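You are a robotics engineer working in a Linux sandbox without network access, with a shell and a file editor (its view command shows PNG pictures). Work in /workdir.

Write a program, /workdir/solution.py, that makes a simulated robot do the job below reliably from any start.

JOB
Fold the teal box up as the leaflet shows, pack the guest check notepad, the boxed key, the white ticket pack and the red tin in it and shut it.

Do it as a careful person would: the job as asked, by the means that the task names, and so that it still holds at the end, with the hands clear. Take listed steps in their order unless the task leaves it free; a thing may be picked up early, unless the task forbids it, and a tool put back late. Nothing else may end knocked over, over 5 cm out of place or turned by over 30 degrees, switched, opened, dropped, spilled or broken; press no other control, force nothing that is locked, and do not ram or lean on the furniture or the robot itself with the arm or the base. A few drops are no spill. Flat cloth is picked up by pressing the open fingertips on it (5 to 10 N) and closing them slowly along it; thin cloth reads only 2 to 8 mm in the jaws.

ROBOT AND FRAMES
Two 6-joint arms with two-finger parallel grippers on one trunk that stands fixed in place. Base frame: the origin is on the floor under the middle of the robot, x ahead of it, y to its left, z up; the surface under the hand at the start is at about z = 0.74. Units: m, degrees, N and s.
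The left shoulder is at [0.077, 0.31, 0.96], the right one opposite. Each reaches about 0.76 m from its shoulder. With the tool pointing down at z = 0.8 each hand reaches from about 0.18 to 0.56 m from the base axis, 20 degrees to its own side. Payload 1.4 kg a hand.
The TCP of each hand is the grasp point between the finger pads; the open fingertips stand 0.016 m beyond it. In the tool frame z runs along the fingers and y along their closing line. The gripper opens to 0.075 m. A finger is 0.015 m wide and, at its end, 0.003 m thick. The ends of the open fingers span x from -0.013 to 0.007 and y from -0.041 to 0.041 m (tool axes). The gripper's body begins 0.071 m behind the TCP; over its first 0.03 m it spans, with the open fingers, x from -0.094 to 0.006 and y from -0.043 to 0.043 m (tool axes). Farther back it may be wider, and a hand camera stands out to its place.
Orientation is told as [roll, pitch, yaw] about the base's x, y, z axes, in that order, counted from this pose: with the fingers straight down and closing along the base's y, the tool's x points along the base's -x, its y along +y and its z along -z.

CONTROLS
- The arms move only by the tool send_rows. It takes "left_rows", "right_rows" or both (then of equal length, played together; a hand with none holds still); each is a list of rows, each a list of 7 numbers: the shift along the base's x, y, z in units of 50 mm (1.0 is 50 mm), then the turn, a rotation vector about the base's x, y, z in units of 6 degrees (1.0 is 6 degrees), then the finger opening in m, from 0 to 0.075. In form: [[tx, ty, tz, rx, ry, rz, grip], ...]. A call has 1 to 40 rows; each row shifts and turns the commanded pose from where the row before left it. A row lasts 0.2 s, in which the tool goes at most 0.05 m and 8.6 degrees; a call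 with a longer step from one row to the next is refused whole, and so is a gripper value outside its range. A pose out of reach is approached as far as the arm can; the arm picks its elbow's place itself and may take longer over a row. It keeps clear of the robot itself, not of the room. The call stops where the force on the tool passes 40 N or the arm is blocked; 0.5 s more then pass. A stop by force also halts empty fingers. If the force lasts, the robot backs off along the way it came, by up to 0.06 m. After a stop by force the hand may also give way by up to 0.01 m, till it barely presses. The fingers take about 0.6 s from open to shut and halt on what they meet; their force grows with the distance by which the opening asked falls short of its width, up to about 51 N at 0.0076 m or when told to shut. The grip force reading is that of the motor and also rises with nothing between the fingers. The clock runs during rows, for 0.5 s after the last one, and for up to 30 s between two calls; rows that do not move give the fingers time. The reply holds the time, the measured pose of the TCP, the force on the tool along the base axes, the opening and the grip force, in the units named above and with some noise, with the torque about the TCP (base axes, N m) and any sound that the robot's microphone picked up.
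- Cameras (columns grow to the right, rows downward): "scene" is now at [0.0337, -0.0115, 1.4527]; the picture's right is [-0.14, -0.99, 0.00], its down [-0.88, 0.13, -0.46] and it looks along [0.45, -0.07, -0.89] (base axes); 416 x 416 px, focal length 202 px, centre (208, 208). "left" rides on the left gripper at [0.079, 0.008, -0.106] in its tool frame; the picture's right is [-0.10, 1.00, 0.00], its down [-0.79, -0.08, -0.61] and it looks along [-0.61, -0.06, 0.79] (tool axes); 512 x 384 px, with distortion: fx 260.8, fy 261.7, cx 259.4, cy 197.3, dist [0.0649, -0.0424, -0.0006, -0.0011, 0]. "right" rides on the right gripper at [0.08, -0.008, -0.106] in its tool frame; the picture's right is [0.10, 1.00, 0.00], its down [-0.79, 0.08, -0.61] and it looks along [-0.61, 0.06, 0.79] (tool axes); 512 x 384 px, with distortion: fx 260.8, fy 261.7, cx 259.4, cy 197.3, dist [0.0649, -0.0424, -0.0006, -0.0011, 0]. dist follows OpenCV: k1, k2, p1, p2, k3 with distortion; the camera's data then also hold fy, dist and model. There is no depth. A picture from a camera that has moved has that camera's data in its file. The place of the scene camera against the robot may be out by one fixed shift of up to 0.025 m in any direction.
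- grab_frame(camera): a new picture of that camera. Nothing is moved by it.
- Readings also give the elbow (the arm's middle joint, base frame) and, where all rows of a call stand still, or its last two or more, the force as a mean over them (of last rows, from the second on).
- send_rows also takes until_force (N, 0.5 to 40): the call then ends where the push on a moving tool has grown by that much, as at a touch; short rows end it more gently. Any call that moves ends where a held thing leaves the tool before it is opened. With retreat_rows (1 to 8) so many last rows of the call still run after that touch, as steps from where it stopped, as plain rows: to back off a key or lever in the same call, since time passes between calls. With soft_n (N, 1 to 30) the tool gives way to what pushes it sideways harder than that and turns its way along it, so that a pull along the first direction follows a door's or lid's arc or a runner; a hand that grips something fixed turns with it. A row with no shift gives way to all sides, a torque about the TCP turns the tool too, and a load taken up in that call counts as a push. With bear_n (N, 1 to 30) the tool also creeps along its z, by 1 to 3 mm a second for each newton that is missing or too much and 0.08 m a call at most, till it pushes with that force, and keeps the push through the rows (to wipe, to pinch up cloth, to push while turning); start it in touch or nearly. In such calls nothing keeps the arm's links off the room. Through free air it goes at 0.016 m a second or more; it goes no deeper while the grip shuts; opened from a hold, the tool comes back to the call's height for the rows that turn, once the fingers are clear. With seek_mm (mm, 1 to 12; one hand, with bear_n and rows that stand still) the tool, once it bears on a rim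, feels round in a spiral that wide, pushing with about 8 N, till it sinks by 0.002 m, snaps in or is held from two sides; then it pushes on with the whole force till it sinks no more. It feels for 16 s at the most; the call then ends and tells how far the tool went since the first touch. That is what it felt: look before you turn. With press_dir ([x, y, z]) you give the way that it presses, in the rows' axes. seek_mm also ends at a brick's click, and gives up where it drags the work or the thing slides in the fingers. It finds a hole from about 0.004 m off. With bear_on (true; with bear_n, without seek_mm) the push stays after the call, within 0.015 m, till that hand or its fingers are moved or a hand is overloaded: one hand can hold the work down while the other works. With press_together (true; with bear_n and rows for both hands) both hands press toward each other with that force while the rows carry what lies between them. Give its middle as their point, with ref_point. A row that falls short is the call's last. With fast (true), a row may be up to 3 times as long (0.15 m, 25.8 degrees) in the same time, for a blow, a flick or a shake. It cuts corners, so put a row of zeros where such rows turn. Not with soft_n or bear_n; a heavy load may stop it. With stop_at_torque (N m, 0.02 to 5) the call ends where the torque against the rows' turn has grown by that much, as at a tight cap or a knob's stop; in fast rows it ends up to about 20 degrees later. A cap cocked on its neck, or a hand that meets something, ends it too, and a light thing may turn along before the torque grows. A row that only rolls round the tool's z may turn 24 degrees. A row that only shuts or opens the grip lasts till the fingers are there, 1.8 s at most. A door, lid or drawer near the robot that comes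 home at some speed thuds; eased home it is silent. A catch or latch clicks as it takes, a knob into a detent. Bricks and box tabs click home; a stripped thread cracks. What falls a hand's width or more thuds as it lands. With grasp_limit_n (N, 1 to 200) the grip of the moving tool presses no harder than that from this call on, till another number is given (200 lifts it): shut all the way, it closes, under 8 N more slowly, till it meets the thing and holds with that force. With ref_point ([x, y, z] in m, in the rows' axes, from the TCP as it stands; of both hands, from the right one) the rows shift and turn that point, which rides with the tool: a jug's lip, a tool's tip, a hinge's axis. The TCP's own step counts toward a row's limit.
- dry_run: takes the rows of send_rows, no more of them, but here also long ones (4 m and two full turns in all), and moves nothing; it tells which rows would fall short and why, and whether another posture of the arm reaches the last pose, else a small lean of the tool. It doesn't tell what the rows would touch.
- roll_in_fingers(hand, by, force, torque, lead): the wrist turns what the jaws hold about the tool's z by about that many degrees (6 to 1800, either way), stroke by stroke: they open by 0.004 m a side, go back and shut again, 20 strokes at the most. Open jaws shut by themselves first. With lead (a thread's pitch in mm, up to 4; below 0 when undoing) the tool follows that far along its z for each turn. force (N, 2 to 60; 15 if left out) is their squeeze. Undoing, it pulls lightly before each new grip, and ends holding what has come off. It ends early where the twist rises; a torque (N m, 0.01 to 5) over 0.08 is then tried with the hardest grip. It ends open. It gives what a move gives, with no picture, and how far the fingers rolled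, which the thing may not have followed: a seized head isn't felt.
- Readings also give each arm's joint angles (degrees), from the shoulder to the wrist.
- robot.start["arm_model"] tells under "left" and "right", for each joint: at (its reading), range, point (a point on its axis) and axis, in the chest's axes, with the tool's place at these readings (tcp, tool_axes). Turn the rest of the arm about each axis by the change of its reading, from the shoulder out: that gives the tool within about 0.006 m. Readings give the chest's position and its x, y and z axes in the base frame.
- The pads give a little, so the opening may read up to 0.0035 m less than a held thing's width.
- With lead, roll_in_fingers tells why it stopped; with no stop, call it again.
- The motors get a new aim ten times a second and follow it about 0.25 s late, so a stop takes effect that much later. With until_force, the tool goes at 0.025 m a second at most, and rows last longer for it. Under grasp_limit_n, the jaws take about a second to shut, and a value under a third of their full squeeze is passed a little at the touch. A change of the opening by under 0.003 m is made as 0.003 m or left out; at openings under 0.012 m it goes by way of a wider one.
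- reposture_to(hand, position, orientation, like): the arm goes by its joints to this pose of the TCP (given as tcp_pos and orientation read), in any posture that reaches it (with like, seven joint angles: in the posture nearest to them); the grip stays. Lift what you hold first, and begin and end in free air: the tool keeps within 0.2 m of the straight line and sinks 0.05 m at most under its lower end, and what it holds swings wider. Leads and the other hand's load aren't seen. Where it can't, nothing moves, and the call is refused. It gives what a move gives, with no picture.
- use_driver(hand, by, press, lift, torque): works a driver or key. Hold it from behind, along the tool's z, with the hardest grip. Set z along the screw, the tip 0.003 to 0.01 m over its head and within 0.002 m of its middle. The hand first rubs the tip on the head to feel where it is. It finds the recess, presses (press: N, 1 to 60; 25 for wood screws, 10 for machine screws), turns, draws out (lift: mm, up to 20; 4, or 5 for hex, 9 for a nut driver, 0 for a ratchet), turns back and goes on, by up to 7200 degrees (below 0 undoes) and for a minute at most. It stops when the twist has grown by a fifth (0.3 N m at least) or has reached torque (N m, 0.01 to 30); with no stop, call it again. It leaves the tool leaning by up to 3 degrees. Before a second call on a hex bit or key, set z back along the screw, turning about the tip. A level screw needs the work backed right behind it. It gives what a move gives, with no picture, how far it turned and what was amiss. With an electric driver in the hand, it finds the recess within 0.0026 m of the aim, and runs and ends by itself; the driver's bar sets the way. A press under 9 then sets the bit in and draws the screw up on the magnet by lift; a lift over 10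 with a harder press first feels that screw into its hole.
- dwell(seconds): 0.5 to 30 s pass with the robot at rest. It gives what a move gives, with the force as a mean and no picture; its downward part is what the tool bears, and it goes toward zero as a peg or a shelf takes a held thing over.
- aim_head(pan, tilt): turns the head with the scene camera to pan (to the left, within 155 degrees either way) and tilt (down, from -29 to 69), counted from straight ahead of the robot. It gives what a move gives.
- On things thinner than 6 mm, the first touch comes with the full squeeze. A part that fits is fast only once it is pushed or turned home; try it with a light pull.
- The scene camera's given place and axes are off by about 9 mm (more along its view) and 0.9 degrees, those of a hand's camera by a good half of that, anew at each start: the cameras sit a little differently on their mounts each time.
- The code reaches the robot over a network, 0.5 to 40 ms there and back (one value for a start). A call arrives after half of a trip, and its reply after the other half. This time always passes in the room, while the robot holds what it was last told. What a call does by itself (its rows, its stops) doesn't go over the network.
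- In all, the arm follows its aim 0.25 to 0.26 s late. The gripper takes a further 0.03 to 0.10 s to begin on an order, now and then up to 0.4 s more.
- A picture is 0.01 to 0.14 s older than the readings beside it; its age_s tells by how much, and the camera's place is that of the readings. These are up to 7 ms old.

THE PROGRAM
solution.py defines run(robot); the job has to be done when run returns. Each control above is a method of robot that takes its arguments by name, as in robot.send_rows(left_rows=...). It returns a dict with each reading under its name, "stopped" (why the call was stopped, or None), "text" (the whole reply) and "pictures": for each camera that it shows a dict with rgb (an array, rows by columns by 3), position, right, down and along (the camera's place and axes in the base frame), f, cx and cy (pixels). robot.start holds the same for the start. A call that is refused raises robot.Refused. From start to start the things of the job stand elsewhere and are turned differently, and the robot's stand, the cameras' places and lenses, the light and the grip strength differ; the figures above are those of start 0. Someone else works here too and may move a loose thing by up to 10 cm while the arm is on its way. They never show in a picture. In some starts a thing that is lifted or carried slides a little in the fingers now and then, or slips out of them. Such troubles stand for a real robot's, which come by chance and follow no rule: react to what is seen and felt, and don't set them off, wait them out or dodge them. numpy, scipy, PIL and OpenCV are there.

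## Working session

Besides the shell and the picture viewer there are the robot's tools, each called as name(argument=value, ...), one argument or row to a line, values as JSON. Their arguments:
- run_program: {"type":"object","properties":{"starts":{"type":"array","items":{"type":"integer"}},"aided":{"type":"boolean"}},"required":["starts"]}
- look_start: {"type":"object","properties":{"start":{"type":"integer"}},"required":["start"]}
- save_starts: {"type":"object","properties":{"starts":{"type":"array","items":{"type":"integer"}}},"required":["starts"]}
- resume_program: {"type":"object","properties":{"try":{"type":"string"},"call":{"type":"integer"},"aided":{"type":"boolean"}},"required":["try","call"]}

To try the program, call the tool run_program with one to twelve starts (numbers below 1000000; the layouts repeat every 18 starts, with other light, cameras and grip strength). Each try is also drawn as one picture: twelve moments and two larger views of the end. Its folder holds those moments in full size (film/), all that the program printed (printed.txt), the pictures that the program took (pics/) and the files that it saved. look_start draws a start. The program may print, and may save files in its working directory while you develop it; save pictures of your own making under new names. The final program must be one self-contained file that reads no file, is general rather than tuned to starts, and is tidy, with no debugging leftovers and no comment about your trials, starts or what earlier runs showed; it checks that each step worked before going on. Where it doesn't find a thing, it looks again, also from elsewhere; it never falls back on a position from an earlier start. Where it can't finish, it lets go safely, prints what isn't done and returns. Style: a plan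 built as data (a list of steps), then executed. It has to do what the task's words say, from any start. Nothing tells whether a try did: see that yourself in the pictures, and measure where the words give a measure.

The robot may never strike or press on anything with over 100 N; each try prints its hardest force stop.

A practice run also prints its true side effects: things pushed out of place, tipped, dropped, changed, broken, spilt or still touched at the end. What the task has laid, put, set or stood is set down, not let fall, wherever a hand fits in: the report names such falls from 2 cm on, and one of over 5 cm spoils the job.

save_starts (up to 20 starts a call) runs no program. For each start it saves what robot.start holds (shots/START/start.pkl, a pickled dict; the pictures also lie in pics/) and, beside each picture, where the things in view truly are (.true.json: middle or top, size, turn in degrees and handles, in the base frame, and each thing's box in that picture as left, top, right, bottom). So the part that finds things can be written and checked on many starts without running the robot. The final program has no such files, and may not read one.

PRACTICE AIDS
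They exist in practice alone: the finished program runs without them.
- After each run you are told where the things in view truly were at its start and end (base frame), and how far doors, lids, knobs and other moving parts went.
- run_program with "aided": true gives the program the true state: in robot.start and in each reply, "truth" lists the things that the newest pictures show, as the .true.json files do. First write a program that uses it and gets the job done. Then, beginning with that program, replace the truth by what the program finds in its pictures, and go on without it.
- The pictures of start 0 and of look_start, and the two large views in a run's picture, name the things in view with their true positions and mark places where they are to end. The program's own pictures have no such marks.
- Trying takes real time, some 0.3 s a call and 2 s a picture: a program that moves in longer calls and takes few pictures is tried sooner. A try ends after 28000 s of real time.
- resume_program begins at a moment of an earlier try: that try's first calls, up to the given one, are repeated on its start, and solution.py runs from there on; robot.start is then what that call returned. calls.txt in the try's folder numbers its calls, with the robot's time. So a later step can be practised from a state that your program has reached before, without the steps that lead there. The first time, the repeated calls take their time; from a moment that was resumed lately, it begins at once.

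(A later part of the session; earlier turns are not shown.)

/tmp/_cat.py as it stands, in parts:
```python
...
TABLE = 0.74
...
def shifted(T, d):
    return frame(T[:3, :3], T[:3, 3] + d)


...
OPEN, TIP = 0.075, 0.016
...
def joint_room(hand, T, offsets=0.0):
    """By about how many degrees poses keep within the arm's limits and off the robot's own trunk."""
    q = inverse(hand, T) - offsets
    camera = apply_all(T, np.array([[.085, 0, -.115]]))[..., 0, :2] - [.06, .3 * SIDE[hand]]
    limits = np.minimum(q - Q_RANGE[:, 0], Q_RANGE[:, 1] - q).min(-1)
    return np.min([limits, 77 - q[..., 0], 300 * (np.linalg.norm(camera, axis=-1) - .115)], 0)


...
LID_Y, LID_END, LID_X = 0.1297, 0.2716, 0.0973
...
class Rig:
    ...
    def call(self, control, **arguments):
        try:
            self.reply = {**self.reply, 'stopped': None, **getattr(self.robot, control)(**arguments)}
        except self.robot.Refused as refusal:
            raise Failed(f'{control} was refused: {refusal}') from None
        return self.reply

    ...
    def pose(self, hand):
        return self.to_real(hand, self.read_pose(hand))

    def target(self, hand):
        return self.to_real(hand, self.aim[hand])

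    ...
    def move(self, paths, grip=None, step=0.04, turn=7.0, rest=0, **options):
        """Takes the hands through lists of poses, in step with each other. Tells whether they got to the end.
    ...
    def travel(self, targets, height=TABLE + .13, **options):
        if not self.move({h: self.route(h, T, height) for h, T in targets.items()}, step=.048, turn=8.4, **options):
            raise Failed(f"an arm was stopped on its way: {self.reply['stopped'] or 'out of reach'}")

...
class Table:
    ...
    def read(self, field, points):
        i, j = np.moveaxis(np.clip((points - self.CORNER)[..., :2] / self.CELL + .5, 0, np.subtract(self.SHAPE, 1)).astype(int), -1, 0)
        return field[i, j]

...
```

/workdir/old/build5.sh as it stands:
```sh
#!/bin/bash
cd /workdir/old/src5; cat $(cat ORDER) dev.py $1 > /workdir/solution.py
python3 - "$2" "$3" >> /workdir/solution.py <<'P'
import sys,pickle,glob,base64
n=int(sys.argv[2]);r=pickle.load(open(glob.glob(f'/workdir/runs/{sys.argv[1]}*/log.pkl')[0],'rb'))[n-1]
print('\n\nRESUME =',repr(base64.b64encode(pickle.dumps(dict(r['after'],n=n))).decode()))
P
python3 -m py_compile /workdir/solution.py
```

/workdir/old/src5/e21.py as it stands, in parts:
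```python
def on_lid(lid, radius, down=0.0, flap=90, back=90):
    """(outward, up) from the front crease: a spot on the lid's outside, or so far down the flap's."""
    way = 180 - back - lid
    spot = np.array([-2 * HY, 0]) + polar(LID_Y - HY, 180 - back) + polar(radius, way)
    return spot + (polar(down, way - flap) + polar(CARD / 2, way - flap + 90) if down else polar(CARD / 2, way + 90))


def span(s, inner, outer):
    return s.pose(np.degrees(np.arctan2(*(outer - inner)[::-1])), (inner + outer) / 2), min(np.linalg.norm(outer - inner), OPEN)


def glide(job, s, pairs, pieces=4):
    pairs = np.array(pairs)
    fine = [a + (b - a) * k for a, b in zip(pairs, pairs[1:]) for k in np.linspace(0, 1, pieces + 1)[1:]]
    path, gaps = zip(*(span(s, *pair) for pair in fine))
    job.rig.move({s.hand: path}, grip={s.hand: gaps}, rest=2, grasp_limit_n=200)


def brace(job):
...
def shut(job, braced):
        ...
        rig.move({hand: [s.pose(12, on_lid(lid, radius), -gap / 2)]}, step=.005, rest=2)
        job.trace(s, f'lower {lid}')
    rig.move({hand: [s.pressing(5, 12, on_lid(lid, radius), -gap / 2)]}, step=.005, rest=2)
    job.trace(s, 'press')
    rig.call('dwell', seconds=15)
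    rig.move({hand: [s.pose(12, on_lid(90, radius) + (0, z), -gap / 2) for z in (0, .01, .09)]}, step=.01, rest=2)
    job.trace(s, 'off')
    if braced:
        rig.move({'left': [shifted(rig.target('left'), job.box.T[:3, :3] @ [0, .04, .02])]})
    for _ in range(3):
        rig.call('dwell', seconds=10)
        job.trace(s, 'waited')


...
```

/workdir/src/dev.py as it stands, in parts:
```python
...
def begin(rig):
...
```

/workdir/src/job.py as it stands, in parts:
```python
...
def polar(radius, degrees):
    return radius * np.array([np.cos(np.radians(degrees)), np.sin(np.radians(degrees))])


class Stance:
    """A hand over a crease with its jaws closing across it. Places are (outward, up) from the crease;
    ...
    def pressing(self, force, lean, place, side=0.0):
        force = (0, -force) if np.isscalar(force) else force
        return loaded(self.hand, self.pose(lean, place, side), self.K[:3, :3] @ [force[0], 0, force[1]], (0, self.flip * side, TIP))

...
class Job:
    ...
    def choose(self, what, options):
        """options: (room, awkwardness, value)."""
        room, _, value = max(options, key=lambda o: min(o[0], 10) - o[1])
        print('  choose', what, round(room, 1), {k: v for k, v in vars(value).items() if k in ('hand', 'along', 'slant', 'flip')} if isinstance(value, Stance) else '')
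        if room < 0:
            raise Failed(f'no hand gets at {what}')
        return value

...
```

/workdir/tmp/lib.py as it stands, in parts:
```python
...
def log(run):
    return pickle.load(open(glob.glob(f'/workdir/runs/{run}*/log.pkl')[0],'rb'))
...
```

```bash
cd /workdir; cat > old/src5/e23.py <<'E'


def shut(job):
    rig, hand = job.rig, 'right'
    length, radius = LID_END - LID_Y, .116
    back = job.box.angles['back']
    way = [(45, 2, .125, 15), (65, 4, .122, 15), (88, 8, .12, 10), (90, 30, .118, 5), (90, 48, radius, 0), (90, 60, radius, -5)]
    first = on_lid(0, length, back=back) + (-.015, -.015)
    inner = on_lid(60, radius)
    pairs = [(inner, inner + polar(OPEN, -5))]
    pairs += [(on_lid(lid, radius), on_lid(lid, length, down, flap)) for lid, flap, down in ((62, 62, .040), (62, 75, .037), (62, 90, .034), (63, 106, .031), (72, 106, .03), (76, 104, .026))]
    pairs += [(on_lid(76, radius), outer) for outer in ((.003, .074), (.02, .092))]

    def poses(s):
        return [s.pose(15, first + (0, z), -OPEN / 2) for z in (.06, 0)] + [s.pose(lean, on_lid(l, r, back=b), -OPEN / 2) for b, l, r, lean in way]

    s = job.choose('lid', [(min(joint_room(hand, T) for T in poses(s) + [span(s, *p)[0] for p in np.array(pairs)]), abs(slant) / 5, s) for flip in (1, -1) for slant in (0, 15, -15, 25, -25)
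                           for s in [Stance(job.box, 'front', hand, 0, slant, flip)]])
    path = poses(s)
    rig.travel({hand: path[0]}, grip={hand: OPEN}, height=TABLE + .19)
    rig.move({hand: path[1:]}, step=.015, rest=1)
    job.trace(s, f'push')
    for k in range(len(pairs) - 1):
        glide(job, s, pairs[k:k + 2])
        job.trace(s, f'tuck {k} {(np.ravel(pairs[k + 1]) * 1000).round()}')
    gap = rig.grip[hand]
    for lid in (82, 90):
        rig.move({hand: [s.pose(12, on_lid(lid, radius), -gap / 2)]}, step=.005, rest=2)
        job.trace(s, f'lower {lid}')
    rig.move({hand: [s.pressing(5, 12, on_lid(lid, radius), -gap / 2)]}, step=.005, rest=2)
    job.trace(s, 'press')
    rig.call('dwell', seconds=15)
    rig.move({hand: [s.pose(12, on_lid(90, radius) + (0, z), -gap / 2) for z in (0, .01, .09)]}, step=.01, rest=2)
    job.trace(s, 'off')
    for _ in range(2):
        rig.call('dwell', seconds=10)
        job.trace(s, 'waited')


def main(rig):
    job = self = begin(rig)
    shut(job)
E
old/build5.sh "e21.py e23.py" 052 473; python3 - <<'E'
import sys; sys.path.insert(0,'tmp')
E
sed -n 471,475p runs/052_start0/calls.txt; python3 tmp/mock.py 052 473 | cut -c1-150
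```

```text
471 765.6 s grab_frame
472 769.2 s send_rows
473 769.2 s grab_frame
474 772.1 s send_rows
475 773.8 s send_rows
  choose lid 5.8 {'hand': 'right', 'along': 0, 'slant': 25, 'flip': -1}
   #476 front push [-49 114  26 108] lean -5.0 gap 75.0 0.0 F [1 0 0] -0.0  [0.424, -0.381]
   #478 front tuck 0 [-47. 111.  10. 100.] [-47 111  10 100] lean -10.2 gap 58.0 0.0 F [1 0 0] -0.0  [0.424, -0.381]
   #480 front tuck 1 [-47. 111.   2.  95.] [-47 111   2  95] lean -17.0 gap 51.6 0.0 F [1 0 0] -0.0  [0.424, -0.381]
   #482 front tuck 2 [-47. 111.  -7.  92.] [-47 111  -7  92] lean -24.5 gap 44.1 0.0 F [1 0 0] -0.0  [0.424, -0.381]
   #484 front tuck 3 [-46. 109. -16.  89.] [-46 109 -16  89] lean -32.5 gap 36.1 0.0 F [1 0 0] -0.0  [0.424, -0.381]
   #486 front tuck 4 [-39.  92. -12.  69.] [-39  92 -12  69] lean -40.3 gap 35.4 0.0 F [1 0 0] -0.0  [0.424, -0.381]
   #488 front tuck 5 [-37.  84. -10.  64.] [-37  84 -10  64] lean -38.1 gap 33.5 0.0 F [1 0 0] -0.0  [0.424, -0.381]
   #490 front tuck 6 [-37.  84.   3.  74.] [-37  84   3  74] lean -14.5 gap 41.0 0.0 F [1 0 0] -0.0  [0.424, -0.381]
   #492 front tuck 7 [-37.  84.  20.  92.] [-37  84  20  92] lean 7.8 gap 57.2 0.0 F [1 0 0] -0.0  [0.424, -0.381]
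   #494 front lower 82 [-34  72  22  84] lean 12.0 gap 57.2 0.0 F [1 0 0] -0.0  [0.424, -0.381]
   #496 front lower 90 [-33  56  23  68] lean 12.0 gap 57.2 0.0 F [1 0 0] -0.0  [0.424, -0.381]
   #498 front press [-45  41  11  50] lean 9.4 gap 57.2 0.0 F [1 0 0] -0.0  [0.424, -0.381]
   #501 front off [-33 146  23 158] lean 12.0 gap 57.2 0.0 F [1 0 0] -0.0  [0.424, -0.381]
   #503 front waited [-33 146  23 158] lean 12.0 gap 57.2 0.0 F [1 0 0] -0.0  [0.424, -0.381]
   #505 front waited [-33 146  23 158] lean 12.0 gap 57.2 0.0 F [1 0 0] -0.0  [0.424, -0.381]
```

resume_program(
  try="052_start0",
  call=473,
  aided=true,
)

```text
start 0: the program ran to its end; ended at 840 s after 32 calls; force stops 1, the hardest at 40 N; side effects: order box flap is still touched; picture: runs/053_start0/film.png
truly, at the start (base frame, m): teal box middle [0.442, -0.293, 0.741], turned -3.0 degrees; guest check notepad middle [0.525, 0.176, 0.748], turned 109.0 degrees; teal box inside top [0.442, -0.292, 0.742], turned -3.0 degrees; boxed key middle [0.41, 0.143, 0.748], turned -101.0 degrees; white ticket pack middle [0.635, 0.149, 0.748], turned 20.0 degrees; red tin middle [0.408, 0.257, 0.748], turned 173.0 degrees; teal box left back ear middle [0.318, -0.186, 0.741], turned to 0.0 degrees (shut 90.0, open 0.0); teal box left lid wing middle [0.332, -0.084, 0.741], turned to 0.0 degrees (shut 90.0, open 0.0); teal box left side middle [0.313, -0.288, 0.741], turned to 0.0 degrees (shut 90.0, open 0.0); teal box back wall middle [0.446, -0.191, 0.741], turned to -0.0 degrees (shut 90.0, open 0.0); teal box lid middle [0.451, -0.093, 0.741], turned to 0.0 degrees (shut 90.0, open 0.0); teal box left front ear middle [0.309, -0.389, 0.741], turned to -0.0 degrees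 (shut 90.0, open 0.0); teal box lid flap middle [0.455, 0.001, 0.741], turned to -0.0 degrees (shut 90.0, open 0.0); teal box front wall middle [0.437, -0.396, 0.741], turned to -0.0 degrees (shut 90.0, open 0.0); teal box right back ear middle [0.575, -0.198, 0.741], turned to 0.0 degrees (shut 90.0, open 0.0); teal box right lid wing middle [0.57, -0.095, 0.741], turned to 0.0 degrees (shut 90.0, open 0.0)
truly, at the end (base frame, m): teal box middle [0.423, -0.378, 0.741], turned 22.0 degrees; guest check notepad middle [0.409, -0.345, 0.75], turned 111.0 degrees; boxed key middle [0.43, -0.395, 0.75], turned -158.0 degrees; white ticket pack middle [0.432, -0.395, 0.766], turned 112.0 degrees; red tin middle [0.407, -0.343, 0.766], turned -70.0 degrees; teal box lid flap middle [0.445, -0.431, 0.884], turned to 23.1 degrees (shut 90.0, open 0.0); teal box wall top middle [0.451, -0.445, 0.796], turned to 87.1 degrees (shut 90.0, open 0.0); teal box lid middle [0.415, -0.357, 0.837], turned to 60.0 degrees (shut 90.0, open 0.0); teal box inner wall middle [0.45, -0.442, 0.769], turned to 92.1 degrees (shut 90.0, open 0.0); teal box front wall middle [0.452, -0.447, 0.769], turned to 89.5 degrees (shut 90.0, open 0.0); teal box left lid wing middle [0.331, -0.408, 0.822], turned to 91.4 degrees (shut 90.0, open 0.0); teal box left side middle [0.33, -0.416, 0.769], turned to 89.2 degrees (shut 90.0, open 0.0); teal box back wall middle [0.394, -0.306, 0.768], turned to 84.3 degrees (shut 90.0, open 0.0); long divider middle [0.434, -0.625, 0.755], turned -90.0 degrees; short divider middle [0.4, -0.625, 0.755], turned -90.0 degrees; divider rest middle [0.4, -0.625, 0.746], turned -90.0 degrees
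truly, parts that move: teal box left back ear turns from 90 (shut) to 0 (open) degrees: 0 at the start, 0 to 89.3 on the way, 89.3 at the end; teal box left lid wing turns from 90 (shut) to 0 (open) degrees: 0 at the start, 0 to 91.5 on the way, 91.4 at the end; teal box left side turns from 90 (shut) to 0 (open) degrees: 0 at the start, 0 to 89.2 on the way, 89.2 at the end; teal box back wall turns from 90 (shut) to 0 (open) degrees: -0 at the start, -0 to 90.5 on the way, 84.3 at the end; teal box lid turns from 90 (shut) to 0 (open) degrees: 0 at the start, -1.2 to 88.6 on the way, 60 at the end; teal box left front ear turns from 90 (shut) to 0 (open) degrees: -0 at the start, -0 to -0 on the way, -0 at the end; teal box lid flap turns from 90 (shut) to 0 (open) degrees: -0 at the start, -0 to 90.3 on the way, 23.1 at the end; teal box front wall turns from 90 (shut) to 0 (open) degrees: -0 at the start, -0 to 89.6 on the way, 89.5 at the end
  choose lid 5.8 {'hand': 'right', 'along': 0, 'slant': 25, 'flip': -1}
   #476 front push [-52 116  22 109] lean -5.2 gap 74.7 0.3 F [0 1 1] 0.0 back:90 lid:59 [0.425, -0.383]
   #478 front tuck 0 [-47. 111.  10. 100.] [-46 112  11 102] lean -9.7 gap 57.7 0.6 F [1 0 1] -0.0 back:90 lid:62 flap:64 [0.426, -0.383]
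   #480 front tuck 1 [-47. 111.   2.  95.] [-45 112   5  97] lean -16.3 gap 51.8 0.0 F [-1 -1  0] -0.0 back:90 lid:63 flap:74 [0.426, -0.383]
   #482 front tuck 2 [-47. 111.  -7.  92.] [-45 112  -3  94] lean -23.2 gap 45.6 0.2 F [0 0 1] -0.0 back:86 lid:69 flap:79 [0.426, -0.383]
   #484 front tuck 3 [-46. 109. -16.  89.] [-42 110 -10  91] lean -30.9 gap 37.8 0.3 F [-1  0 -1] -0.1 back:86 lid:70 flap:90 [0.425, -0.383]
   #486 front tuck 4 [-39.  92. -12.  69.] [-38 101 -12  79] lean -40.0 gap 35.0 1.0 F [ 0 -1  3] 0.0 back:86 lid:74 flap:90 [0.423, -0.378]
   #488 front tuck 5 [-37.  84. -10.  64.] [-38 100 -11  78] lean -39.2 gap 35.0 1.5 F [ 2 -1  3] 0.0 back:86 lid:74 flap:90 [0.423, -0.378]
   #490 front tuck 6 [-37.  84.   3.  74.] [-38  84   3  73] lean -15.1 gap 41.8 0.1 F [1 1 0] 0.0 back:89 lid:79 [0.423, -0.378]
   #492 front tuck 7 [-37.  84.  20.  92.] [-39  83  18  90] lean 6.9 gap 57.0 0.5 F [ 0  1 -1] 0.0 back:90 lid:78 [0.423, -0.378]
   #494 front lower 82 [-36  71  20  82] lean 11.2 gap 57.0 0.0 F [2 0 1] 0.1 back:90 lid:84 [0.423, -0.378]
   #496 front lower 90 [-35  64  21  75] lean 11.7 gap 57.0 0.2 F [-1 -2  5] 0.1 back:90 lid:87 flap:35 [0.423, -0.378]
   #498 front press [-35  61  21  72] lean 11.6 gap 57.0 0.1 F [0 0 7] 0.3 back:90 lid:88 flap:12 [0.423, -0.378]
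   #501 front off [-34 143  21 155] lean 11.6 gap 57.0 0.0 F [0 1 0] -0.0 back:84 lid:60 flap:23 [0.423, -0.378]
   #503 front waited [-34 143  22 155] lean 11.7 gap 57.0 0.0 F [0 0 1] -0.0 back:84 lid:60 flap:23 [0.423, -0.378]
   #505 front waited [-34 144  22 155] lean 11.7 gap 57.0 0.1 F [0 0 0] 0.0 back:84 lid:60 flap:23 [0.423, -0.378]
```

```bash
cd /workdir; python3 - <<'E'
s=open('old/src5/e23.py').read()
s=s.replace("((62, 62, .040), (62, 75, .037), (62, 90, .034), (63, 106, .031), (72, 106, .03), (76, 104, .026))","((62, 62, .040), (62, 85, .036), (62, 110, .032), (64, 132, .030), (72, 132, .028), (80, 124, .022))")
s=s.replace("[(on_lid(76, radius), outer)","[(on_lid(80, radius), outer)").replace("((.003, .074), (.02, .092))","((.003, .068), (.02, .086))").replace("for lid in (82, 90)","for lid in (84, 90)").replace("(0, 15, -15, 25, -25)","(0, 15, -15, 25, -25, 32)")
open('old/src5/e23.py','w').write(s)
E
old/build5.sh "e21.py e23.py" 052 473; python3 tmp/mock.py 052 473 | cut -c1-150 | head -10
```

```text
  choose lid -4.2 {'hand': 'right', 'along': 0, 'slant': 32, 'flip': -1}
Traceback (most recent call last):
  File "solution.py", line 1216, in shut
    s = job.choose('lid', [(min(joint_room(hand, T) for T in poses(s) + [span(s, *p)[0] for p in np.array(pairs)]), abs(slant) / 5, s) for flip in (1,
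  File "solution.py", line 737, in choose
    raise Failed(f'no hand gets at {what}')
Failed: no hand gets at lid
```

```bash
cd /workdir; sed -i 's/length, radius = LID_END - LID_Y, .116/length, radius = LID_END - LID_Y, .106/; s/(90, 30, .118, 5)/(90, 30, .112, 5)/' old/src5/e23.py
old/build5.sh "e21.py e23.py" 052 473; python3 tmp/mock.py 052 473 | cut -c1-150 | head -10
```

```text
  choose lid 17.6 {'hand': 'right', 'along': 0, 'slant': 25, 'flip': -1}
   #476 front push [-58 109  17 103] lean -5.0 gap 75.0 0.0 F [1 0 0] -0.0  [0.424, -0.381]
   #478 front tuck 0 [-56. 106.  10. 100.] [-56 106  10 100] lean -4.8 gap 66.1 0.0 F [1 0 0] -0.0  [0.424, -0.381]
   #480 front tuck 1 [-56. 106.  -3.  92.] [-56 106  -3  92] lean -14.6 gap 54.4 0.0 F [1 0 0] -0.0  [0.424, -0.381]
   #482 front tuck 2 [-56. 106. -18.  90.] [-56 106 -18  90] lean -22.5 gap 40.7 0.0 F [1 0 0] -0.0  [0.424, -0.381]
   #484 front tuck 3 [-54. 103. -29.  88.] [-54 103 -29  88] lean -29.3 gap 29.1 0.0 F [1 0 0] -0.0  [0.424, -0.381]
   #486 front tuck 4 [-48.  89. -25.  73.] [-48  89 -25  73] lean -33.5 gap 28.7 0.0 F [1 0 0] -0.0  [0.424, -0.381]
   #488 front tuck 5 [-45.  75. -17.  59.] [-45  75 -17  59] lean -29.0 gap 31.4 0.0 F [1 0 0] -0.0  [0.424, -0.381]
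   #490 front tuck 6 [-45.  75.   3.  68.] [-45  75   3  68] lean -7.9 gap 48.2 0.0 F [1 0 0] -0.0  [0.424, -0.381]
   #492 front tuck 7 [-45.  75.  20.  86.] [-45  75  20  86] lean 10.0 gap 65.8 0.0 F [1 0 0] -0.0  [0.424, -0.381]
```

resume_program(
  try="052_start0",
  call=473,
  aided=true,
)

```text
start 0: the program ran to its end; ended at 841 s after 32 calls; force stops 0; side effects: kb lid was pushed out of place; order box lid is still touched; picture: runs/054_start0/film.png
truly, at the start (base frame, m): teal box middle [0.442, -0.293, 0.741], turned -3.0 degrees; guest check notepad middle [0.525, 0.176, 0.748], turned 109.0 degrees; teal box inside top [0.442, -0.292, 0.742], turned -3.0 degrees; boxed key middle [0.41, 0.143, 0.748], turned -101.0 degrees; white ticket pack middle [0.635, 0.149, 0.748], turned 20.0 degrees; red tin middle [0.408, 0.257, 0.748], turned 173.0 degrees; teal box left back ear middle [0.318, -0.186, 0.741], turned to 0.0 degrees (shut 90.0, open 0.0); teal box left lid wing middle [0.332, -0.084, 0.741], turned to 0.0 degrees (shut 90.0, open 0.0); teal box left side middle [0.313, -0.288, 0.741], turned to 0.0 degrees (shut 90.0, open 0.0); teal box back wall middle [0.446, -0.191, 0.741], turned to -0.0 degrees (shut 90.0, open 0.0); teal box lid middle [0.451, -0.093, 0.741], turned to 0.0 degrees (shut 90.0, open 0.0); teal box left front ear middle [0.309, -0.389, 0.741], turned to -0.0 degrees (shut 90.0, open 0.0); teal box lid flap middle [0.455, 0.001, 0.741], turned to -0.0 degrees (shut 90.0, open 0.0); teal box front wall middle [0.437, -0.396, 0.741], turned to -0.0 degrees (shut 90.0, open 0.0); teal box right back ear middle [0.575, -0.198, 0.741], turned to 0.0 degrees (shut 90.0, open 0.0);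 teal box right lid wing middle [0.57, -0.095, 0.741], turned to 0.0 degrees (shut 90.0, open 0.0)
truly, at the end (base frame, m): teal box middle [0.489, -0.505, 0.741], turned 28.0 degrees; guest check notepad middle [0.47, -0.474, 0.75], turned 118.0 degrees; teal box inside top [0.489, -0.504, 0.742], turned 28.0 degrees; boxed key middle [0.495, -0.518, 0.75], turned -152.0 degrees; white ticket pack middle [0.495, -0.516, 0.766], turned 117.0 degrees; red tin middle [0.459, -0.459, 0.766], turned -67.0 degrees; teal box lid flap middle [0.454, -0.438, 0.923], turned to 62.9 degrees (shut 90.0, open 0.0); teal box lid middle [0.438, -0.41, 0.845], turned to 60.6 degrees (shut 90.0, open 0.0); teal box left lid wing middle [0.363, -0.475, 0.846], turned to 91.2 degrees (shut 90.0, open 0.0); teal box back wall middle [0.444, -0.42, 0.758], turned to 37.5 degrees (shut 90.0, open 0.0); teal box right back ear middle [0.518, -0.405, 0.769], turned to 85.9 degrees (shut 90.0, open 0.0); teal box left side middle [0.4, -0.553, 0.769], turned to 89.5 degrees (shut 90.0, open 0.0); teal box wall top middle [0.524, -0.569, 0.796], turned to 87.1 degrees (shut 90.0, open 0.0); teal box right side middle [0.579, -0.457, 0.769], turned to 89.1 degrees (shut 90.0, open 0.0); teal box inner wall middle [0.522, -0.566, 0.769], turned to 92.2 degrees (shut 90.0, open 0.0); short divider middle [0.371, -0.656, 0.755], turned -104.0 degrees
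truly, parts that move: teal box left back ear turns from 90 (shut) to 0 (open) degrees: 0 at the start, 0 to 90.4 on the way, 88.7 at the end; teal box left lid wing turns from 90 (shut) to 0 (open) degrees: 0 at the start, 0 to 91.4 on the way, 91.2 at the end; teal box left side turns from 90 (shut) to 0 (open) degrees: 0 at the start, 0 to 89.5 on the way, 89.5 at the end; teal box back wall turns from 90 (shut) to 0 (open) degrees: -0 at the start, -0.2 to 90.4 on the way, 37.5 at the end; teal box lid turns from 90 (shut) to 0 (open) degrees: 0 at the start, -1.2 to 97 on the way, 60.6 at the end; teal box left front ear turns from 90 (shut) to 0 (open) degrees: -0 at the start, -0 to -0 on the way, -0 at the end; teal box lid flap turns from 90 (shut) to 0 (open) degrees: -0 at the start, -0 to 85.7 on the way, 62.9 at the end; teal box front wall turns from 90 (shut) to 0 (open) degrees: -0 at the start, -0 to 89.5 on the way, 89.5 at the end
  choose lid 17.6 {'hand': 'right', 'along': 0, 'slant': 25, 'flip': -1}
   #476 front push [-65 119  10 111] lean -6.4 gap 75.0 2.1 F [-1 -1  5] 0.4 back:90 lid:53 flap:58 [0.425, -0.383]
   #478 front tuck 0 [-56. 106.  10. 100.] [-77 125 -10 113] lean -10.1 gap 68.5 18.2 F [ 2 -1 10] 0.9 back:83 lid:55 flap:74 [0.425, -0.383]
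  ! 479 ['glide', 'shut', 'main'] stopped in row 6 (right hand): the held thing left the tool; the commanded pose is now the []
   #480 front tuck 1 [-56. 106.  -3.  92.] [-96 140 -46 116] lean -25.0 gap 54.9 0.2 F [-1  0  1] 0.1 back:80 lid:47 flap:64 [0.426, -0.385]
   #482 front tuck 2 [-56. 106. -18.  90.] [-95 138 -57 113] lean -33.2 gap 45.6 30.8 F [-2 -1 10] 0.9 back:79 lid:46 flap:77 [0.426, -0.386]
   #484 front tuck 3 [-54. 103. -29.  88.] [-88 137 -53 110] lean -37.7 gap 44.6 45.8 F [-3 -1  7] 0.8 back:82 lid:44 flap:79 [0.427, -0.386]
   #486 front tuck 4 [-48.  89. -25.  73.] [-83 132 -50 102] lean -42.3 gap 44.6 45.2 F [ 1 -1 12] 0.8 back:81 lid:51 flap:79 back ear-:90 [0.428, -0.386]
   #488 front tuck 5 [-45.  75. -17.  59.] [-86 131 -52 101] lean -40.7 gap 45.0 47.5 F [ 1 -3 12] 1.1 back:81 lid:50 flap:78 [0.426, -0.385]
   #490 front tuck 6 [-45.  75.   3.  68.] [-105  128  -58  105] lean -25.2 gap 52.4 27.6 F [-1 -1 22] 1.7 back:74 lid:50 flap:79 [0.428, -0.386]
   #492 front tuck 7 [-45.  75.  20.  86.] [-62  74   3  81] lean 6.7 gap 64.5 4.2 F [-4  1  2] 0.4 back:5 lid:94 flap:85 [0.485, -0.497]
   #494 front lower 84 [-58  68   6  78] lean 9.3 gap 64.8 6.2 F [-2 -1  9] 0.6 back:-0 lid:96 flap:86 [0.488, -0.502]
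   #496 front lower 90 [-58  67   6  78] lean 9.3 gap 65.1 7.6 F [-5 -1 13] 0.8 back:-0 lid:97 flap:86 [0.488, -0.502]
   #498 front press [-58  66   6  77] lean 9.2 gap 65.4 9.5 F [-5 -3 18] 1.0 back:-0 lid:97 flap:85 [0.488, -0.502]
   #501 front off [-40 136  25 152] lean 13.6 gap 67.0 0.5 F [0 0 0] 0.0 back:38 lid:60 [0.489, -0.505]
   #503 front waited [-39 137  26 153] lean 13.7 gap 67.0 0.1 F [0 0 0] 0.0 back:38 lid:60 [0.489, -0.505]
   #505 front waited [-39 137  26 153] lean 13.7 gap 67.0 0.3 F [0 1 0] -0.0 back:38 lid:61 [0.489, -0.505]
```

```bash
cd /workdir; python3 - <<'E'
s=open('old/src5/e23.py').read()
a=s.index("    way = [");b=s.index("    def poses")
s=s[:a]+'''    way = [(45, 2, .125, 15), (65, 4, .122, 15), (88, 8, .122, 10), (90, 30, .122, 8), (90, 48, .122, 5), (90, 63, .122, 5)]
    first = on_lid(0, length, back=back) + (-.015, -.015)
    inner = on_lid(63, .122)
    pairs = [(inner, inner + polar(OPEN, 5)), (on_lid(63, .119), on_lid(63, length, .034, 45))]
    pairs += [(on_lid(lid, r), on_lid(lid, length, down, flap)) for lid, r, flap, down in ((63, .116, 62, .036), (63, .112, 85, .036), (63, .108, 110, .032), (64, .106, 132, .030), (72, .106, 132, .028), (80, .106, 124, .022))]
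    pairs += [(on_lid(80, radius), outer) for outer in ((.003, .068), (.02, .086))]

'''+s[b:]
open('old/src5/e23.py','w').write(s)
E
old/build5.sh "e21.py e23.py" 052 473; python3 tmp/mock.py 052 473 | cut -c1-150 | head -3
```

```text
  choose lid 17.6 {'hand': 'right', 'along': 0, 'slant': 25, 'flip': -1}
   #476 front push [-41 111  34 118] lean 5.0 gap 75.0 0.0 F [1 0 0] -0.0  [0.424, -0.381]
   #478 front tuck 0 [-43. 110.  10. 110.] [-43 110  10 110] lean -0.1 gap 53.5 0.0 F [1 0 0] -0.0  [0.424, -0.381]
```

resume_program(
  try="052_start0",
  call=473,
  aided=true,
)

```text
start 0: the program ran to its end; ended at 841 s after 34 calls; force stops 0; side effects: order box flap is still touched; picture: runs/055_start0/film.png
truly, at the start (base frame, m): teal box middle [0.442, -0.293, 0.741], turned -3.0 degrees; guest check notepad middle [0.525, 0.176, 0.748], turned 109.0 degrees; teal box inside top [0.442, -0.292, 0.742], turned -3.0 degrees; boxed key middle [0.41, 0.143, 0.748], turned -101.0 degrees; white ticket pack middle [0.635, 0.149, 0.748], turned 20.0 degrees; red tin middle [0.408, 0.257, 0.748], turned 173.0 degrees; teal box left back ear middle [0.318, -0.186, 0.741], turned to 0.0 degrees (shut 90.0, open 0.0); teal box left lid wing middle [0.332, -0.084, 0.741], turned to 0.0 degrees (shut 90.0, open 0.0); teal box left side middle [0.313, -0.288, 0.741], turned to 0.0 degrees (shut 90.0, open 0.0); teal box back wall middle [0.446, -0.191, 0.741], turned to -0.0 degrees (shut 90.0, open 0.0); teal box lid middle [0.451, -0.093, 0.741], turned to 0.0 degrees (shut 90.0, open 0.0); teal box left front ear middle [0.309, -0.389, 0.741], turned to -0.0 degrees (shut 90.0, open 0.0); teal box lid flap middle [0.455, 0.001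, 0.741], turned to -0.0 degrees (shut 90.0, open 0.0); teal box front wall middle [0.437, -0.396, 0.741], turned to -0.0 degrees (shut 90.0, open 0.0); teal box right back ear middle [0.575, -0.198, 0.741], turned to 0.0 degrees (shut 90.0, open 0.0); teal box right lid wing middle [0.57, -0.095, 0.741], turned to 0.0 degrees (shut 90.0, open 0.0)
truly, at the end (base frame, m): teal box middle [0.419, -0.366, 0.741], turned 22.0 degrees; guest check notepad middle [0.405, -0.333, 0.75], turned 111.0 degrees; boxed key middle [0.426, -0.384, 0.75], turned -158.0 degrees; white ticket pack middle [0.427, -0.384, 0.766], turned 112.0 degrees; teal box lid flap middle [0.441, -0.42, 0.883], turned to 23.4 degrees (shut 90.0, open 0.0); teal box wall top middle [0.446, -0.433, 0.796], turned to 87.0 degrees (shut 90.0, open 0.0); teal box lid middle [0.411, -0.345, 0.837], turned to 60.3 degrees (shut 90.0, open 0.0); teal box inner wall middle [0.445, -0.431, 0.769], turned to 92.2 degrees (shut 90.0, open 0.0); teal box front wall middle [0.447, -0.435, 0.769], turned to 89.5 degrees (shut 90.0, open 0.0); teal box left lid wing middle [0.327, -0.396, 0.822], turned to 91.4 degrees (shut 90.0, open 0.0); teal box left side middle [0.325, -0.404, 0.769], turned to 89.2 degrees (shut 90.0, open 0.0); teal box back wall middle [0.39, -0.294, 0.768], turned to 84.3 degrees (shut 90.0, open 0.0); long divider middle [0.434, -0.625, 0.755], turned -90.0 degrees; short divider middle [0.4, -0.625, 0.755], turned -90.0 degrees; divider rest middle [0.4, -0.625, 0.746], turned -90.0 degrees; short divider middle [0.366, -0.625, 0.755], turned -90.0 degrees
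truly, parts that move: teal box left back ear turns from 90 (shut) to 0 (open) degrees: 0 at the start, 0 to 90 on the way, 90 at the end; teal box left lid wing turns from 90 (shut) to 0 (open) degrees: 0 at the start, 0 to 91.4 on the way, 91.4 at the end; teal box left side turns from 90 (shut) to 0 (open) degrees: 0 at the start, 0 to 89.2 on the way, 89.2 at the end; teal box back wall turns from 90 (shut) to 0 (open) degrees: -0 at the start, -0 to 90.5 on the way, 84.3 at the end; teal box lid turns from 90 (shut) to 0 (open) degrees: 0 at the start, -1.2 to 88.6 on the way, 60.3 at the end; teal box left front ear turns from 90 (shut) to 0 (open) degrees: -0 at the start, -0 to -0 on the way, -0 at the end; teal box lid flap turns from 90 (shut) to 0 (open) degrees: -0 at the start, -0 to 86.2 on the way, 23.4 at the end; teal box front wall turns from 90 (shut) to 0 (open) degrees: -0 at the start, -0 to 89.5 on the way, 89.5 at the end
  choose lid 17.6 {'hand': 'right', 'along': 0, 'slant': 25, 'flip': -1}
   #476 front push [-44 113  30 119] lean 4.6 gap 74.7 0.4 F [-1  0  1] 0.0 back:90 lid:62 back ear-:90 [0.425, -0.383]
   #478 front tuck 0 [-43. 110.  10. 110.] [-43 112  11 113] lean 0.4 gap 53.6 0.6 F [ 0 -1  1] -0.0 back:90 lid:62 back ear-:90 [0.426, -0.384]
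   #480 front tuck 1 [-46. 109.   7. 100.] [-45 111   8 102] lean -9.0 gap 53.6 0.0 F [-2 -1  0] -0.0 back:90 lid:63 flap:66 back ear-:90 [0.426, -0.384]
   #482 front tuck 2 [-50. 107.  -3.  90.] [-47 108   1  92] lean -19.1 gap 50.5 0.2 F [-1 -1  1] -0.0 back:87 lid:69 flap:77 back ear-:90 [0.426, -0.384]
   #484 front tuck 3 [-53. 105. -18.  88.] [-47 106 -12  90] lean -23.8 gap 39.1 0.3 F [-1  0 -1] -0.1 back:86 lid:71 flap:86 back ear-:90 [0.424, -0.38]
   #486 front tuck 4 [-54. 103. -29.  88.] [-49 103 -25  90] lean -27.9 gap 27.6 0.1 F [-3 -3  2] -0.0 back:86 lid:74 flap:78 back ear-:90 [0.419, -0.366]
   #488 front tuck 5 [-48.  89. -25.  73.] [-44  90 -21  75] lean -32.2 gap 27.3 0.1 F [-1 -1 -2] -0.0 back:87 lid:80 flap:76 back ear-:90 [0.419, -0.366]
   #490 front tuck 6 [-45.  75. -17.  59.] [-41  76 -15  61] lean -28.8 gap 30.4 0.1 F [2 1 1] 0.0 back:88 lid:85 back ear-:90 [0.419, -0.366]
   #492 front tuck 7 [-45.  75.   3.  68.] [-45  73   3  67] lean -8.2 gap 48.4 0.5 F [ 1  1 -2] 0.0 back:90 lid:84 flap:57 back ear-:90 [0.419, -0.366]
   #494 front tuck 8 [-45.  75.  20.  86.] [-46  73  19  84] lean 9.2 gap 65.7 0.0 F [2 0 1] 0.0 back:90 lid:83 flap:57 back ear-:90 [0.419, -0.366]
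   #496 front lower 84 [-45  68  19  81] lean 11.5 gap 65.7 0.6 F [ 0 -1  2] 0.0 back:90 lid:85 flap:51 back ear-:90 [0.419, -0.366]
   #498 front lower 90 [-45  64  20  77] lean 11.8 gap 65.7 0.1 F [ 0 -1  4] 0.2 back:90 lid:87 flap:35 back ear-:90 [0.419, -0.366]
   #500 front press [-44  61  20  74] lean 11.6 gap 65.4 0.0 F [-1 -1  8] 0.3 back:90 lid:88 flap:12 back ear-:90 [0.419, -0.366]
   #503 front off [-44 143  20 156] lean 11.5 gap 65.7 0.0 F [1 0 0] -0.0 back:84 lid:60 flap:23 back ear-:90 [0.419, -0.366]
   #505 front waited [-44 143  20 156] lean 11.6 gap 65.7 0.1 F [0 1 0] -0.0 back:84 lid:60 flap:23 back ear-:90 [0.419, -0.366]
   #507 front waited [-44 143  20 157] lean 11.6 gap 65.7 0.1 F [0 0 0] -0.0 back:84 lid:60 flap:23 back ear-:90 [0.419, -0.366]
```

```bash
cd /workdir; python3 - <<'E'
s=open('old/src5/e23.py').read()
s=s.replace("    job.trace(s, f'push')\n","    job.trace(s, f'push')\n    brace(job)\n    job.trace(s, 'braced')\n")
s=s.replace("((63, .116, 62, .036), (63, .112, 85, .036), (63, .108, 110, .032), (64, .106, 132, .030), (72, .106, 132, .028), (80, .106, 124, .022))","((63, .116, 62, .036), (63, .112, 85, .036), (63, .108, 110, .032), (64, .106, 124, .030), (72, .106, 124, .028), (80, .106, 118, .022))")
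s=s.replace("    for _ in range(2):\n        rig.call('dwell', seconds=10)","    rig.move({'left': [shifted(rig.target('left'), job.box.T[:3, :3] @ [0, .04, .02])]})\n    for _ in range(2):\n        rig.call('dwell', seconds=15)")
open('old/src5/e23.py','w').write(s)
E
old/build5.sh "e21.py e23.py" 052 473; python3 tmp/mock.py 052 473 | cut -c1-150 | head -4
```

```text
  choose lid 9.0 {'hand': 'right', 'along': 0, 'slant': 15, 'flip': -1}
   #476 front push [-41 111  34 118] lean 5.0 gap 75.0 0.0 F [1 0 0] -0.0  [0.424, -0.381]
  choose brace 10.2 
   #479 front braced [-41 111  34 118] lean 5.0 gap 75.0 0.0 F [1 0 0] -0.0  [0.424, -0.381]
```

resume_program(
  try="052_start0",
  call=473,
  aided=true,
)

```text
start 0: the program ran to its end; ended at 859 s after 38 calls; force stops 0; side effects: none; picture: runs/056_start0/film.png
truly, at the start (base frame, m): teal box middle [0.442, -0.293, 0.741], turned -3.0 degrees; guest check notepad middle [0.525, 0.176, 0.748], turned 109.0 degrees; teal box inside top [0.442, -0.292, 0.742], turned -3.0 degrees; boxed key middle [0.41, 0.143, 0.748], turned -101.0 degrees; white ticket pack middle [0.635, 0.149, 0.748], turned 20.0 degrees; red tin middle [0.408, 0.257, 0.748], turned 173.0 degrees; teal box left back ear middle [0.318, -0.186, 0.741], turned to 0.0 degrees (shut 90.0, open 0.0); teal box left lid wing middle [0.332, -0.084, 0.741], turned to 0.0 degrees (shut 90.0, open 0.0); teal box left side middle [0.313, -0.288, 0.741], turned to 0.0 degrees (shut 90.0, open 0.0); teal box back wall middle [0.446, -0.191, 0.741], turned to -0.0 degrees (shut 90.0, open 0.0); teal box lid middle [0.451, -0.093, 0.741], turned to 0.0 degrees (shut 90.0, open 0.0); teal box left front ear middle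 [0.309, -0.389, 0.741], turned to -0.0 degrees (shut 90.0, open 0.0); teal box lid flap middle [0.455, 0.001, 0.741], turned to -0.0 degrees (shut 90.0, open 0.0); teal box front wall middle [0.437, -0.396, 0.741], turned to -0.0 degrees (shut 90.0, open 0.0); teal box right back ear middle [0.575, -0.198, 0.741], turned to 0.0 degrees (shut 90.0, open 0.0); teal box right lid wing middle [0.57, -0.095, 0.741], turned to 0.0 degrees (shut 90.0, open 0.0)
truly, at the end (base frame, m): teal box back wall middle [0.395, -0.312, 0.769], turned to 87.9 degrees (shut 90.0, open 0.0); teal box wall top middle [0.453, -0.449, 0.796], turned to 87.1 degrees (shut 90.0, open 0.0); teal box lid middle [0.423, -0.377, 0.793], turned to 94.5 degrees (shut 90.0, open 0.0); teal box inner wall middle [0.452, -0.446, 0.769], turned to 92.1 degrees (shut 90.0, open 0.0); teal box front wall middle [0.454, -0.451, 0.769], turned to 89.5 degrees (shut 90.0, open 0.0); teal box lid flap middle [0.45, -0.443, 0.766], turned to 85.4 degrees (shut 90.0, open 0.0); teal box left side middle [0.331, -0.421, 0.769], turned to 89.6 degrees (shut 90.0, open 0.0); teal box right side middle [0.518, -0.343, 0.769], turned to 89.6 degrees (shut 90.0, open 0.0); long divider middle [0.434, -0.625, 0.755], turned -90.0 degrees; short divider middle [0.4, -0.625, 0.755], turned -90.0 degrees; divider rest middle [0.4, -0.625, 0.746], turned -90.0 degrees; short divider middle [0.366, -0.625, 0.755], turned -90.0 degrees; keepsake box lid middle [0.57, -0.608, 0.756], turned -90.0 degrees; leaflet middle [0.757, -0.178, 0.873], turned -83.0 degrees
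truly, parts that move: teal box left back ear turns from 90 (shut) to 0 (open) degrees: 0 at the start, 0 to 90 on the way, 89.5 at the end; teal box left lid wing turns from 90 (shut) to 0 (open) degrees: 0 at the start, 0 to 91.4 on the way, 91.4 at the end; teal box left side turns from 90 (shut) to 0 (open) degrees: 0 at the start, 0 to 89.6 on the way, 89.6 at the end; teal box back wall turns from 90 (shut) to 0 (open) degrees: -0 at the start, -0 to 90.4 on the way, 87.9 at the end; teal box lid turns from 90 (shut) to 0 (open) degrees: 0 at the start, -1.2 to 94.5 on the way, 94.5 at the end; teal box left front ear turns from 90 (shut) to 0 (open) degrees: -0 at the start, -0 to -0 on the way, -0 at the end; teal box lid flap turns from 90 (shut) to 0 (open) degrees: -0 at the start, -0 to 96.7 on the way, 85.4 at the end; teal box front wall turns from 90 (shut) to 0 (open) degrees: -0 at the start, -0 to 89.5 on the way, 89.5 at the end
lant': 15, 'flip': -1}
   #476 front push [-45 113  30 119] lean 4.6 gap 74.7 0.2 F [-1  0  1] 0.0 back:90 lid:61 back ear-:90 [0.425, -0.383]
  choose brace 10.2 
   #479 front braced [-44 113  30 119] lean 4.6 gap 74.7 0.2 F [-1  0  0] 0.0 back:90 lid:61 back ear-:90 back ear+:90 [0.425, -0.383]
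   #481 front tuck 0 [-43. 110.  10. 110.] [-43 112  11 112] lean 0.4 gap 53.6 0.0 F [-2 -1  0] -0.0 back:90 lid:62 back ear-:90 back ear+:90 [0.425, -0.383]
   #483 front tuck 1 [-46. 109.   7. 100.] [-46 109   7 101] lean -8.9 gap 53.6 0.0 F [-1  0  0] -0.0 back:90 lid:63 flap:65 back ear-:90 back ear+:90 [0.425, -0.383]
   #485 front tuck 2 [-50. 107.  -3.  90.] [-48 108   0  92] lean -19.4 gap 50.5 0.3 F [-1 -1  0] -0.0 back:86 lid:69 flap:76 back ear+:89 [0.425, -0.383]
   #487 front tuck 3 [-53. 105. -18.  88.] [-47 106 -11  90] lean -23.7 gap 39.7 0.4 F [ 1 -1  1] -0.1 back:86 lid:70 flap:90 back ear+:89 [0.425, -0.383]
   #489 front tuck 4 [-54. 103. -25.  88.] [-45 103 -15  89] lean -24.7 gap 33.2 0.7 F [ 1 -1  0] -0.0 back:86 lid:72 flap:97 back ear+:89 [0.425, -0.382]
   #491 front tuck 5 [-48.  89. -21.  72.] [-41  89 -12  72] lean -29.3 gap 33.2 0.3 F [ 1 -1  1] -0.0 back:87 lid:79 flap:96 back ear+:89 [0.425, -0.382]
   #493 front tuck 6 [-45.  75. -15.  59.] [-40  75 -10  60] lean -27.6 gap 33.2 0.4 F [2 1 0] 0.0 back:87 lid:85 flap:93 back ear+:90 [0.425, -0.381]
   #495 front tuck 7 [-45.  75.   3.  68.] [-44  73   3  66] lean -8.2 gap 48.0 0.0 F [ 2  0 -1] 0.0 back:87 lid:85 flap:93 back ear+:90 [0.425, -0.382]
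   #497 front tuck 8 [-45.  75.  20.  86.] [-45  72  20  83] lean 9.7 gap 66.0 0.1 F [0 1 0] -0.0 back:87 lid:85 flap:93 back ear+:90 [0.425, -0.382]
   #499 front lower 84 [-44  67  20  80] lean 11.7 gap 66.0 0.1 F [1 1 0] 0.1 back:88 lid:88 flap:91 back ear+:90 [0.425, -0.382]
   #501 front lower 90 [-44  60  21  74] lean 11.9 gap 66.0 0.1 F [ 1 -1  1] 0.1 back:88 lid:91 flap:88 back ear-:90 back ear+:90 [0.425, -0.382]
   #503 front press [-44  54  21  67] lean 11.7 gap 66.0 0.0 F [0 1 4] 0.1 back:88 lid:94 flap:85 back ear-:90 back ear+:90 [0.425, -0.382]
   #506 front off [-44 141  21 155] lean 11.8 gap 66.0 0.0 F [0 0 0] -0.0 back:88 lid:94 flap:85 back ear+:90 [0.425, -0.382]
   #509 front waited [-44 143  21 156] lean 11.8 gap 66.0 0.0 F [ 0 -1  0] -0.0 back:88 lid:94 flap:85 back ear+:90 [0.425, -0.382]
   #511 front waited [-44 143  21 157] lean 11.8 gap 66.0 0.1 F [0 0 0] 0.0 back:88 lid:94 flap:85 back ear+:90 [0.425, -0.382]
```

```bash
cd /workdir
ls runs/056_start0/film | tail -3; python3 -c "
from PIL import Image
im=Image.open('runs/056_start0/film.png'); print(im.size)
w,h=im.size; im.crop((0,int(h*.55),w,h)).resize((w*2//3,int(h*.45)*2//3)).save('tmp/a.png')"
```

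```text
09_824s.png
10_859s.png
11_859s.png
(1280, 1000)
```

View /workdir/tmp/a.png

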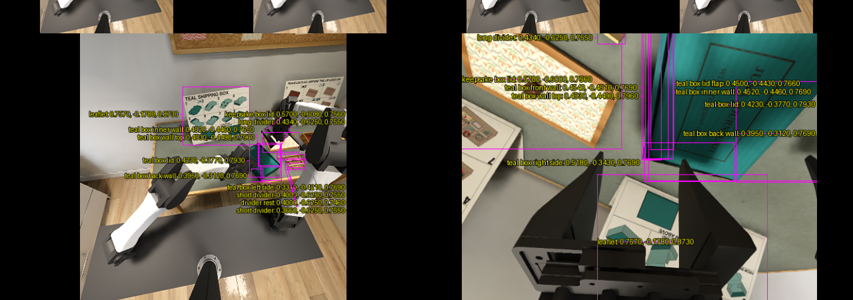

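```bash
cd /workdir; python3 - <<'E'
import sys; sys.path.insert(0,'tmp')
from lib import *
L=log('052')
for n in (465,466,467,468):
    r=L[n-1]; print(n,r['control'],r['right_tcp_pos'],r['right_orientation'],r['right_contact_force'],r['right_joint angles'],r['stopped'])
print(L[478-1].keys())
print(log('054')[478]['stopped'])
for r in log('036'):
    if 'click' in r['text']: print([l for l in r['text'].split('\n') if 'click' in l],[k for k in r if 'heard' in k or 'sound' in k], r.get('heard'))
print([(i+1,r['args']['camera'],r['stack'][2]) for i,r in enumerate(L) if r['control']=='grab_frame' and 371<i<473])
E
grep -n "aim_head" -r runs/014_start0/calls.txt
```

```text
465 send_rows [0.3684, -0.0121, 0.7576] [-1.8, 1.7, -58.4] [-1.8, -0.4, 1.9] [36.3, 47.3, 0.0, 90.9, 43.5, 88.1, 94.6] None
466 send_rows [0.4077, -0.3439, 0.8465] [2.7, -1.2, 54.6] [0.7, 1.4, 0.6] [-2.3, 29.3, 0.0, 98.5, 53.8, 87.5, -57.0] None
467 send_rows [0.408, -0.3443, 0.772] [2.7, -1.1, 54.7] [-0.7, 0.4, 0.5] [-2.3, 37.8, 0.0, 104.1, 39.8, 87.6, -57.1] stopped in row 7 (right hand): the force on the tool passed its limit at 40 N (the readings are from after the stop); the commanded pose is now the measured one
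468 send_rows [0.4079, -0.3442, 0.7721] [2.7, -1.1, 54.7] [1.7, -1.0, 0.5] [-2.3, 37.8, 0.0, 104.1, 39.8, 87.6, -57.1] None
dict_keys(['stopped', 'text', 'clock', 'left_tcp_pos', 'left_orientation', 'left_contact_force', 'left_wrist_torque', 'left_finger_gap', 'left_grip_force', 'left_joint angles', 'left_elbow', 'right_tcp_pos', 'right_orientation', 'right_contact_force', 'right_wrist_torque', 'right_finger_gap', 'right_grip_force', 'right_joint angles', 'right_elbow', 'chest position', 'chest axes', 'head pan, tilt', 'stops so far', 'taken', 'arm_model', "right joints allow a turn about the tool's z of", 'left_mean force', 'right_mean force', "left joints allow a turn about the tool's z of", 'stopped in row 7 (right hand)', 'pictures', 'truth', 'true', 'control', 'args', 'aim', 'offsets', 'mounts', 'stack', 'after'])
stopped in row 6 (right hand): the held thing left the tool; the commanded pose is now the measured one
['heard: click, click'] ['heard'] click, click
[(373, 'scene', 'main'), (374, 'scene', 'main'), (375, 'scene', 'main'), (376, 'scene', 'main'), (377, 'scene', 'pack'), (379, 'left', 'pack'), (380, 'scene', 'carry'), (387, 'left', 'pack'), (388, 'scene', 'carry'), (390, 'scene', 'pack'), (392, 'right', 'pack'), (393, 'scene', 'carry'), (400, 'right', 'pack'), (401, 'scene', 'carry'), (403, 'scene', 'pack'), (405, 'right', 'pack'), (406, 'scene', 'carry'), (408, 'scene', 'pack'), (410, 'right', 'pack'), (411, 'scene', 'carry'), (418, 'right', 'pack'), (419, 'scene', 'carry'), (421, 'scene', 'pack'), (423, 'left', 'pack'), (424, 'scene', 'carry'), (431, 'left', 'pack'), (432, 'scene', 'carry'), (434, 'scene', 'pack'), (436, 'right', 'pack'), (437, 'scene', 'carry'), (444, 'right', 'pack'), (445, 'scene', 'carry'), (447, 'scene', 'pack'), (449, 'left', 'pack'),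 (450, 'scene', 'carry'), (457, 'left', 'pack'), (458, 'scene', 'carry'), (460, 'scene', 'pack'), (462, 'right', 'pack'), (463, 'scene', 'carry'), (470, 'right', 'pack'), (471, 'scene', 'carry'), (473, 'scene', '_obs')]
2:2 4.0 s aim_head
```

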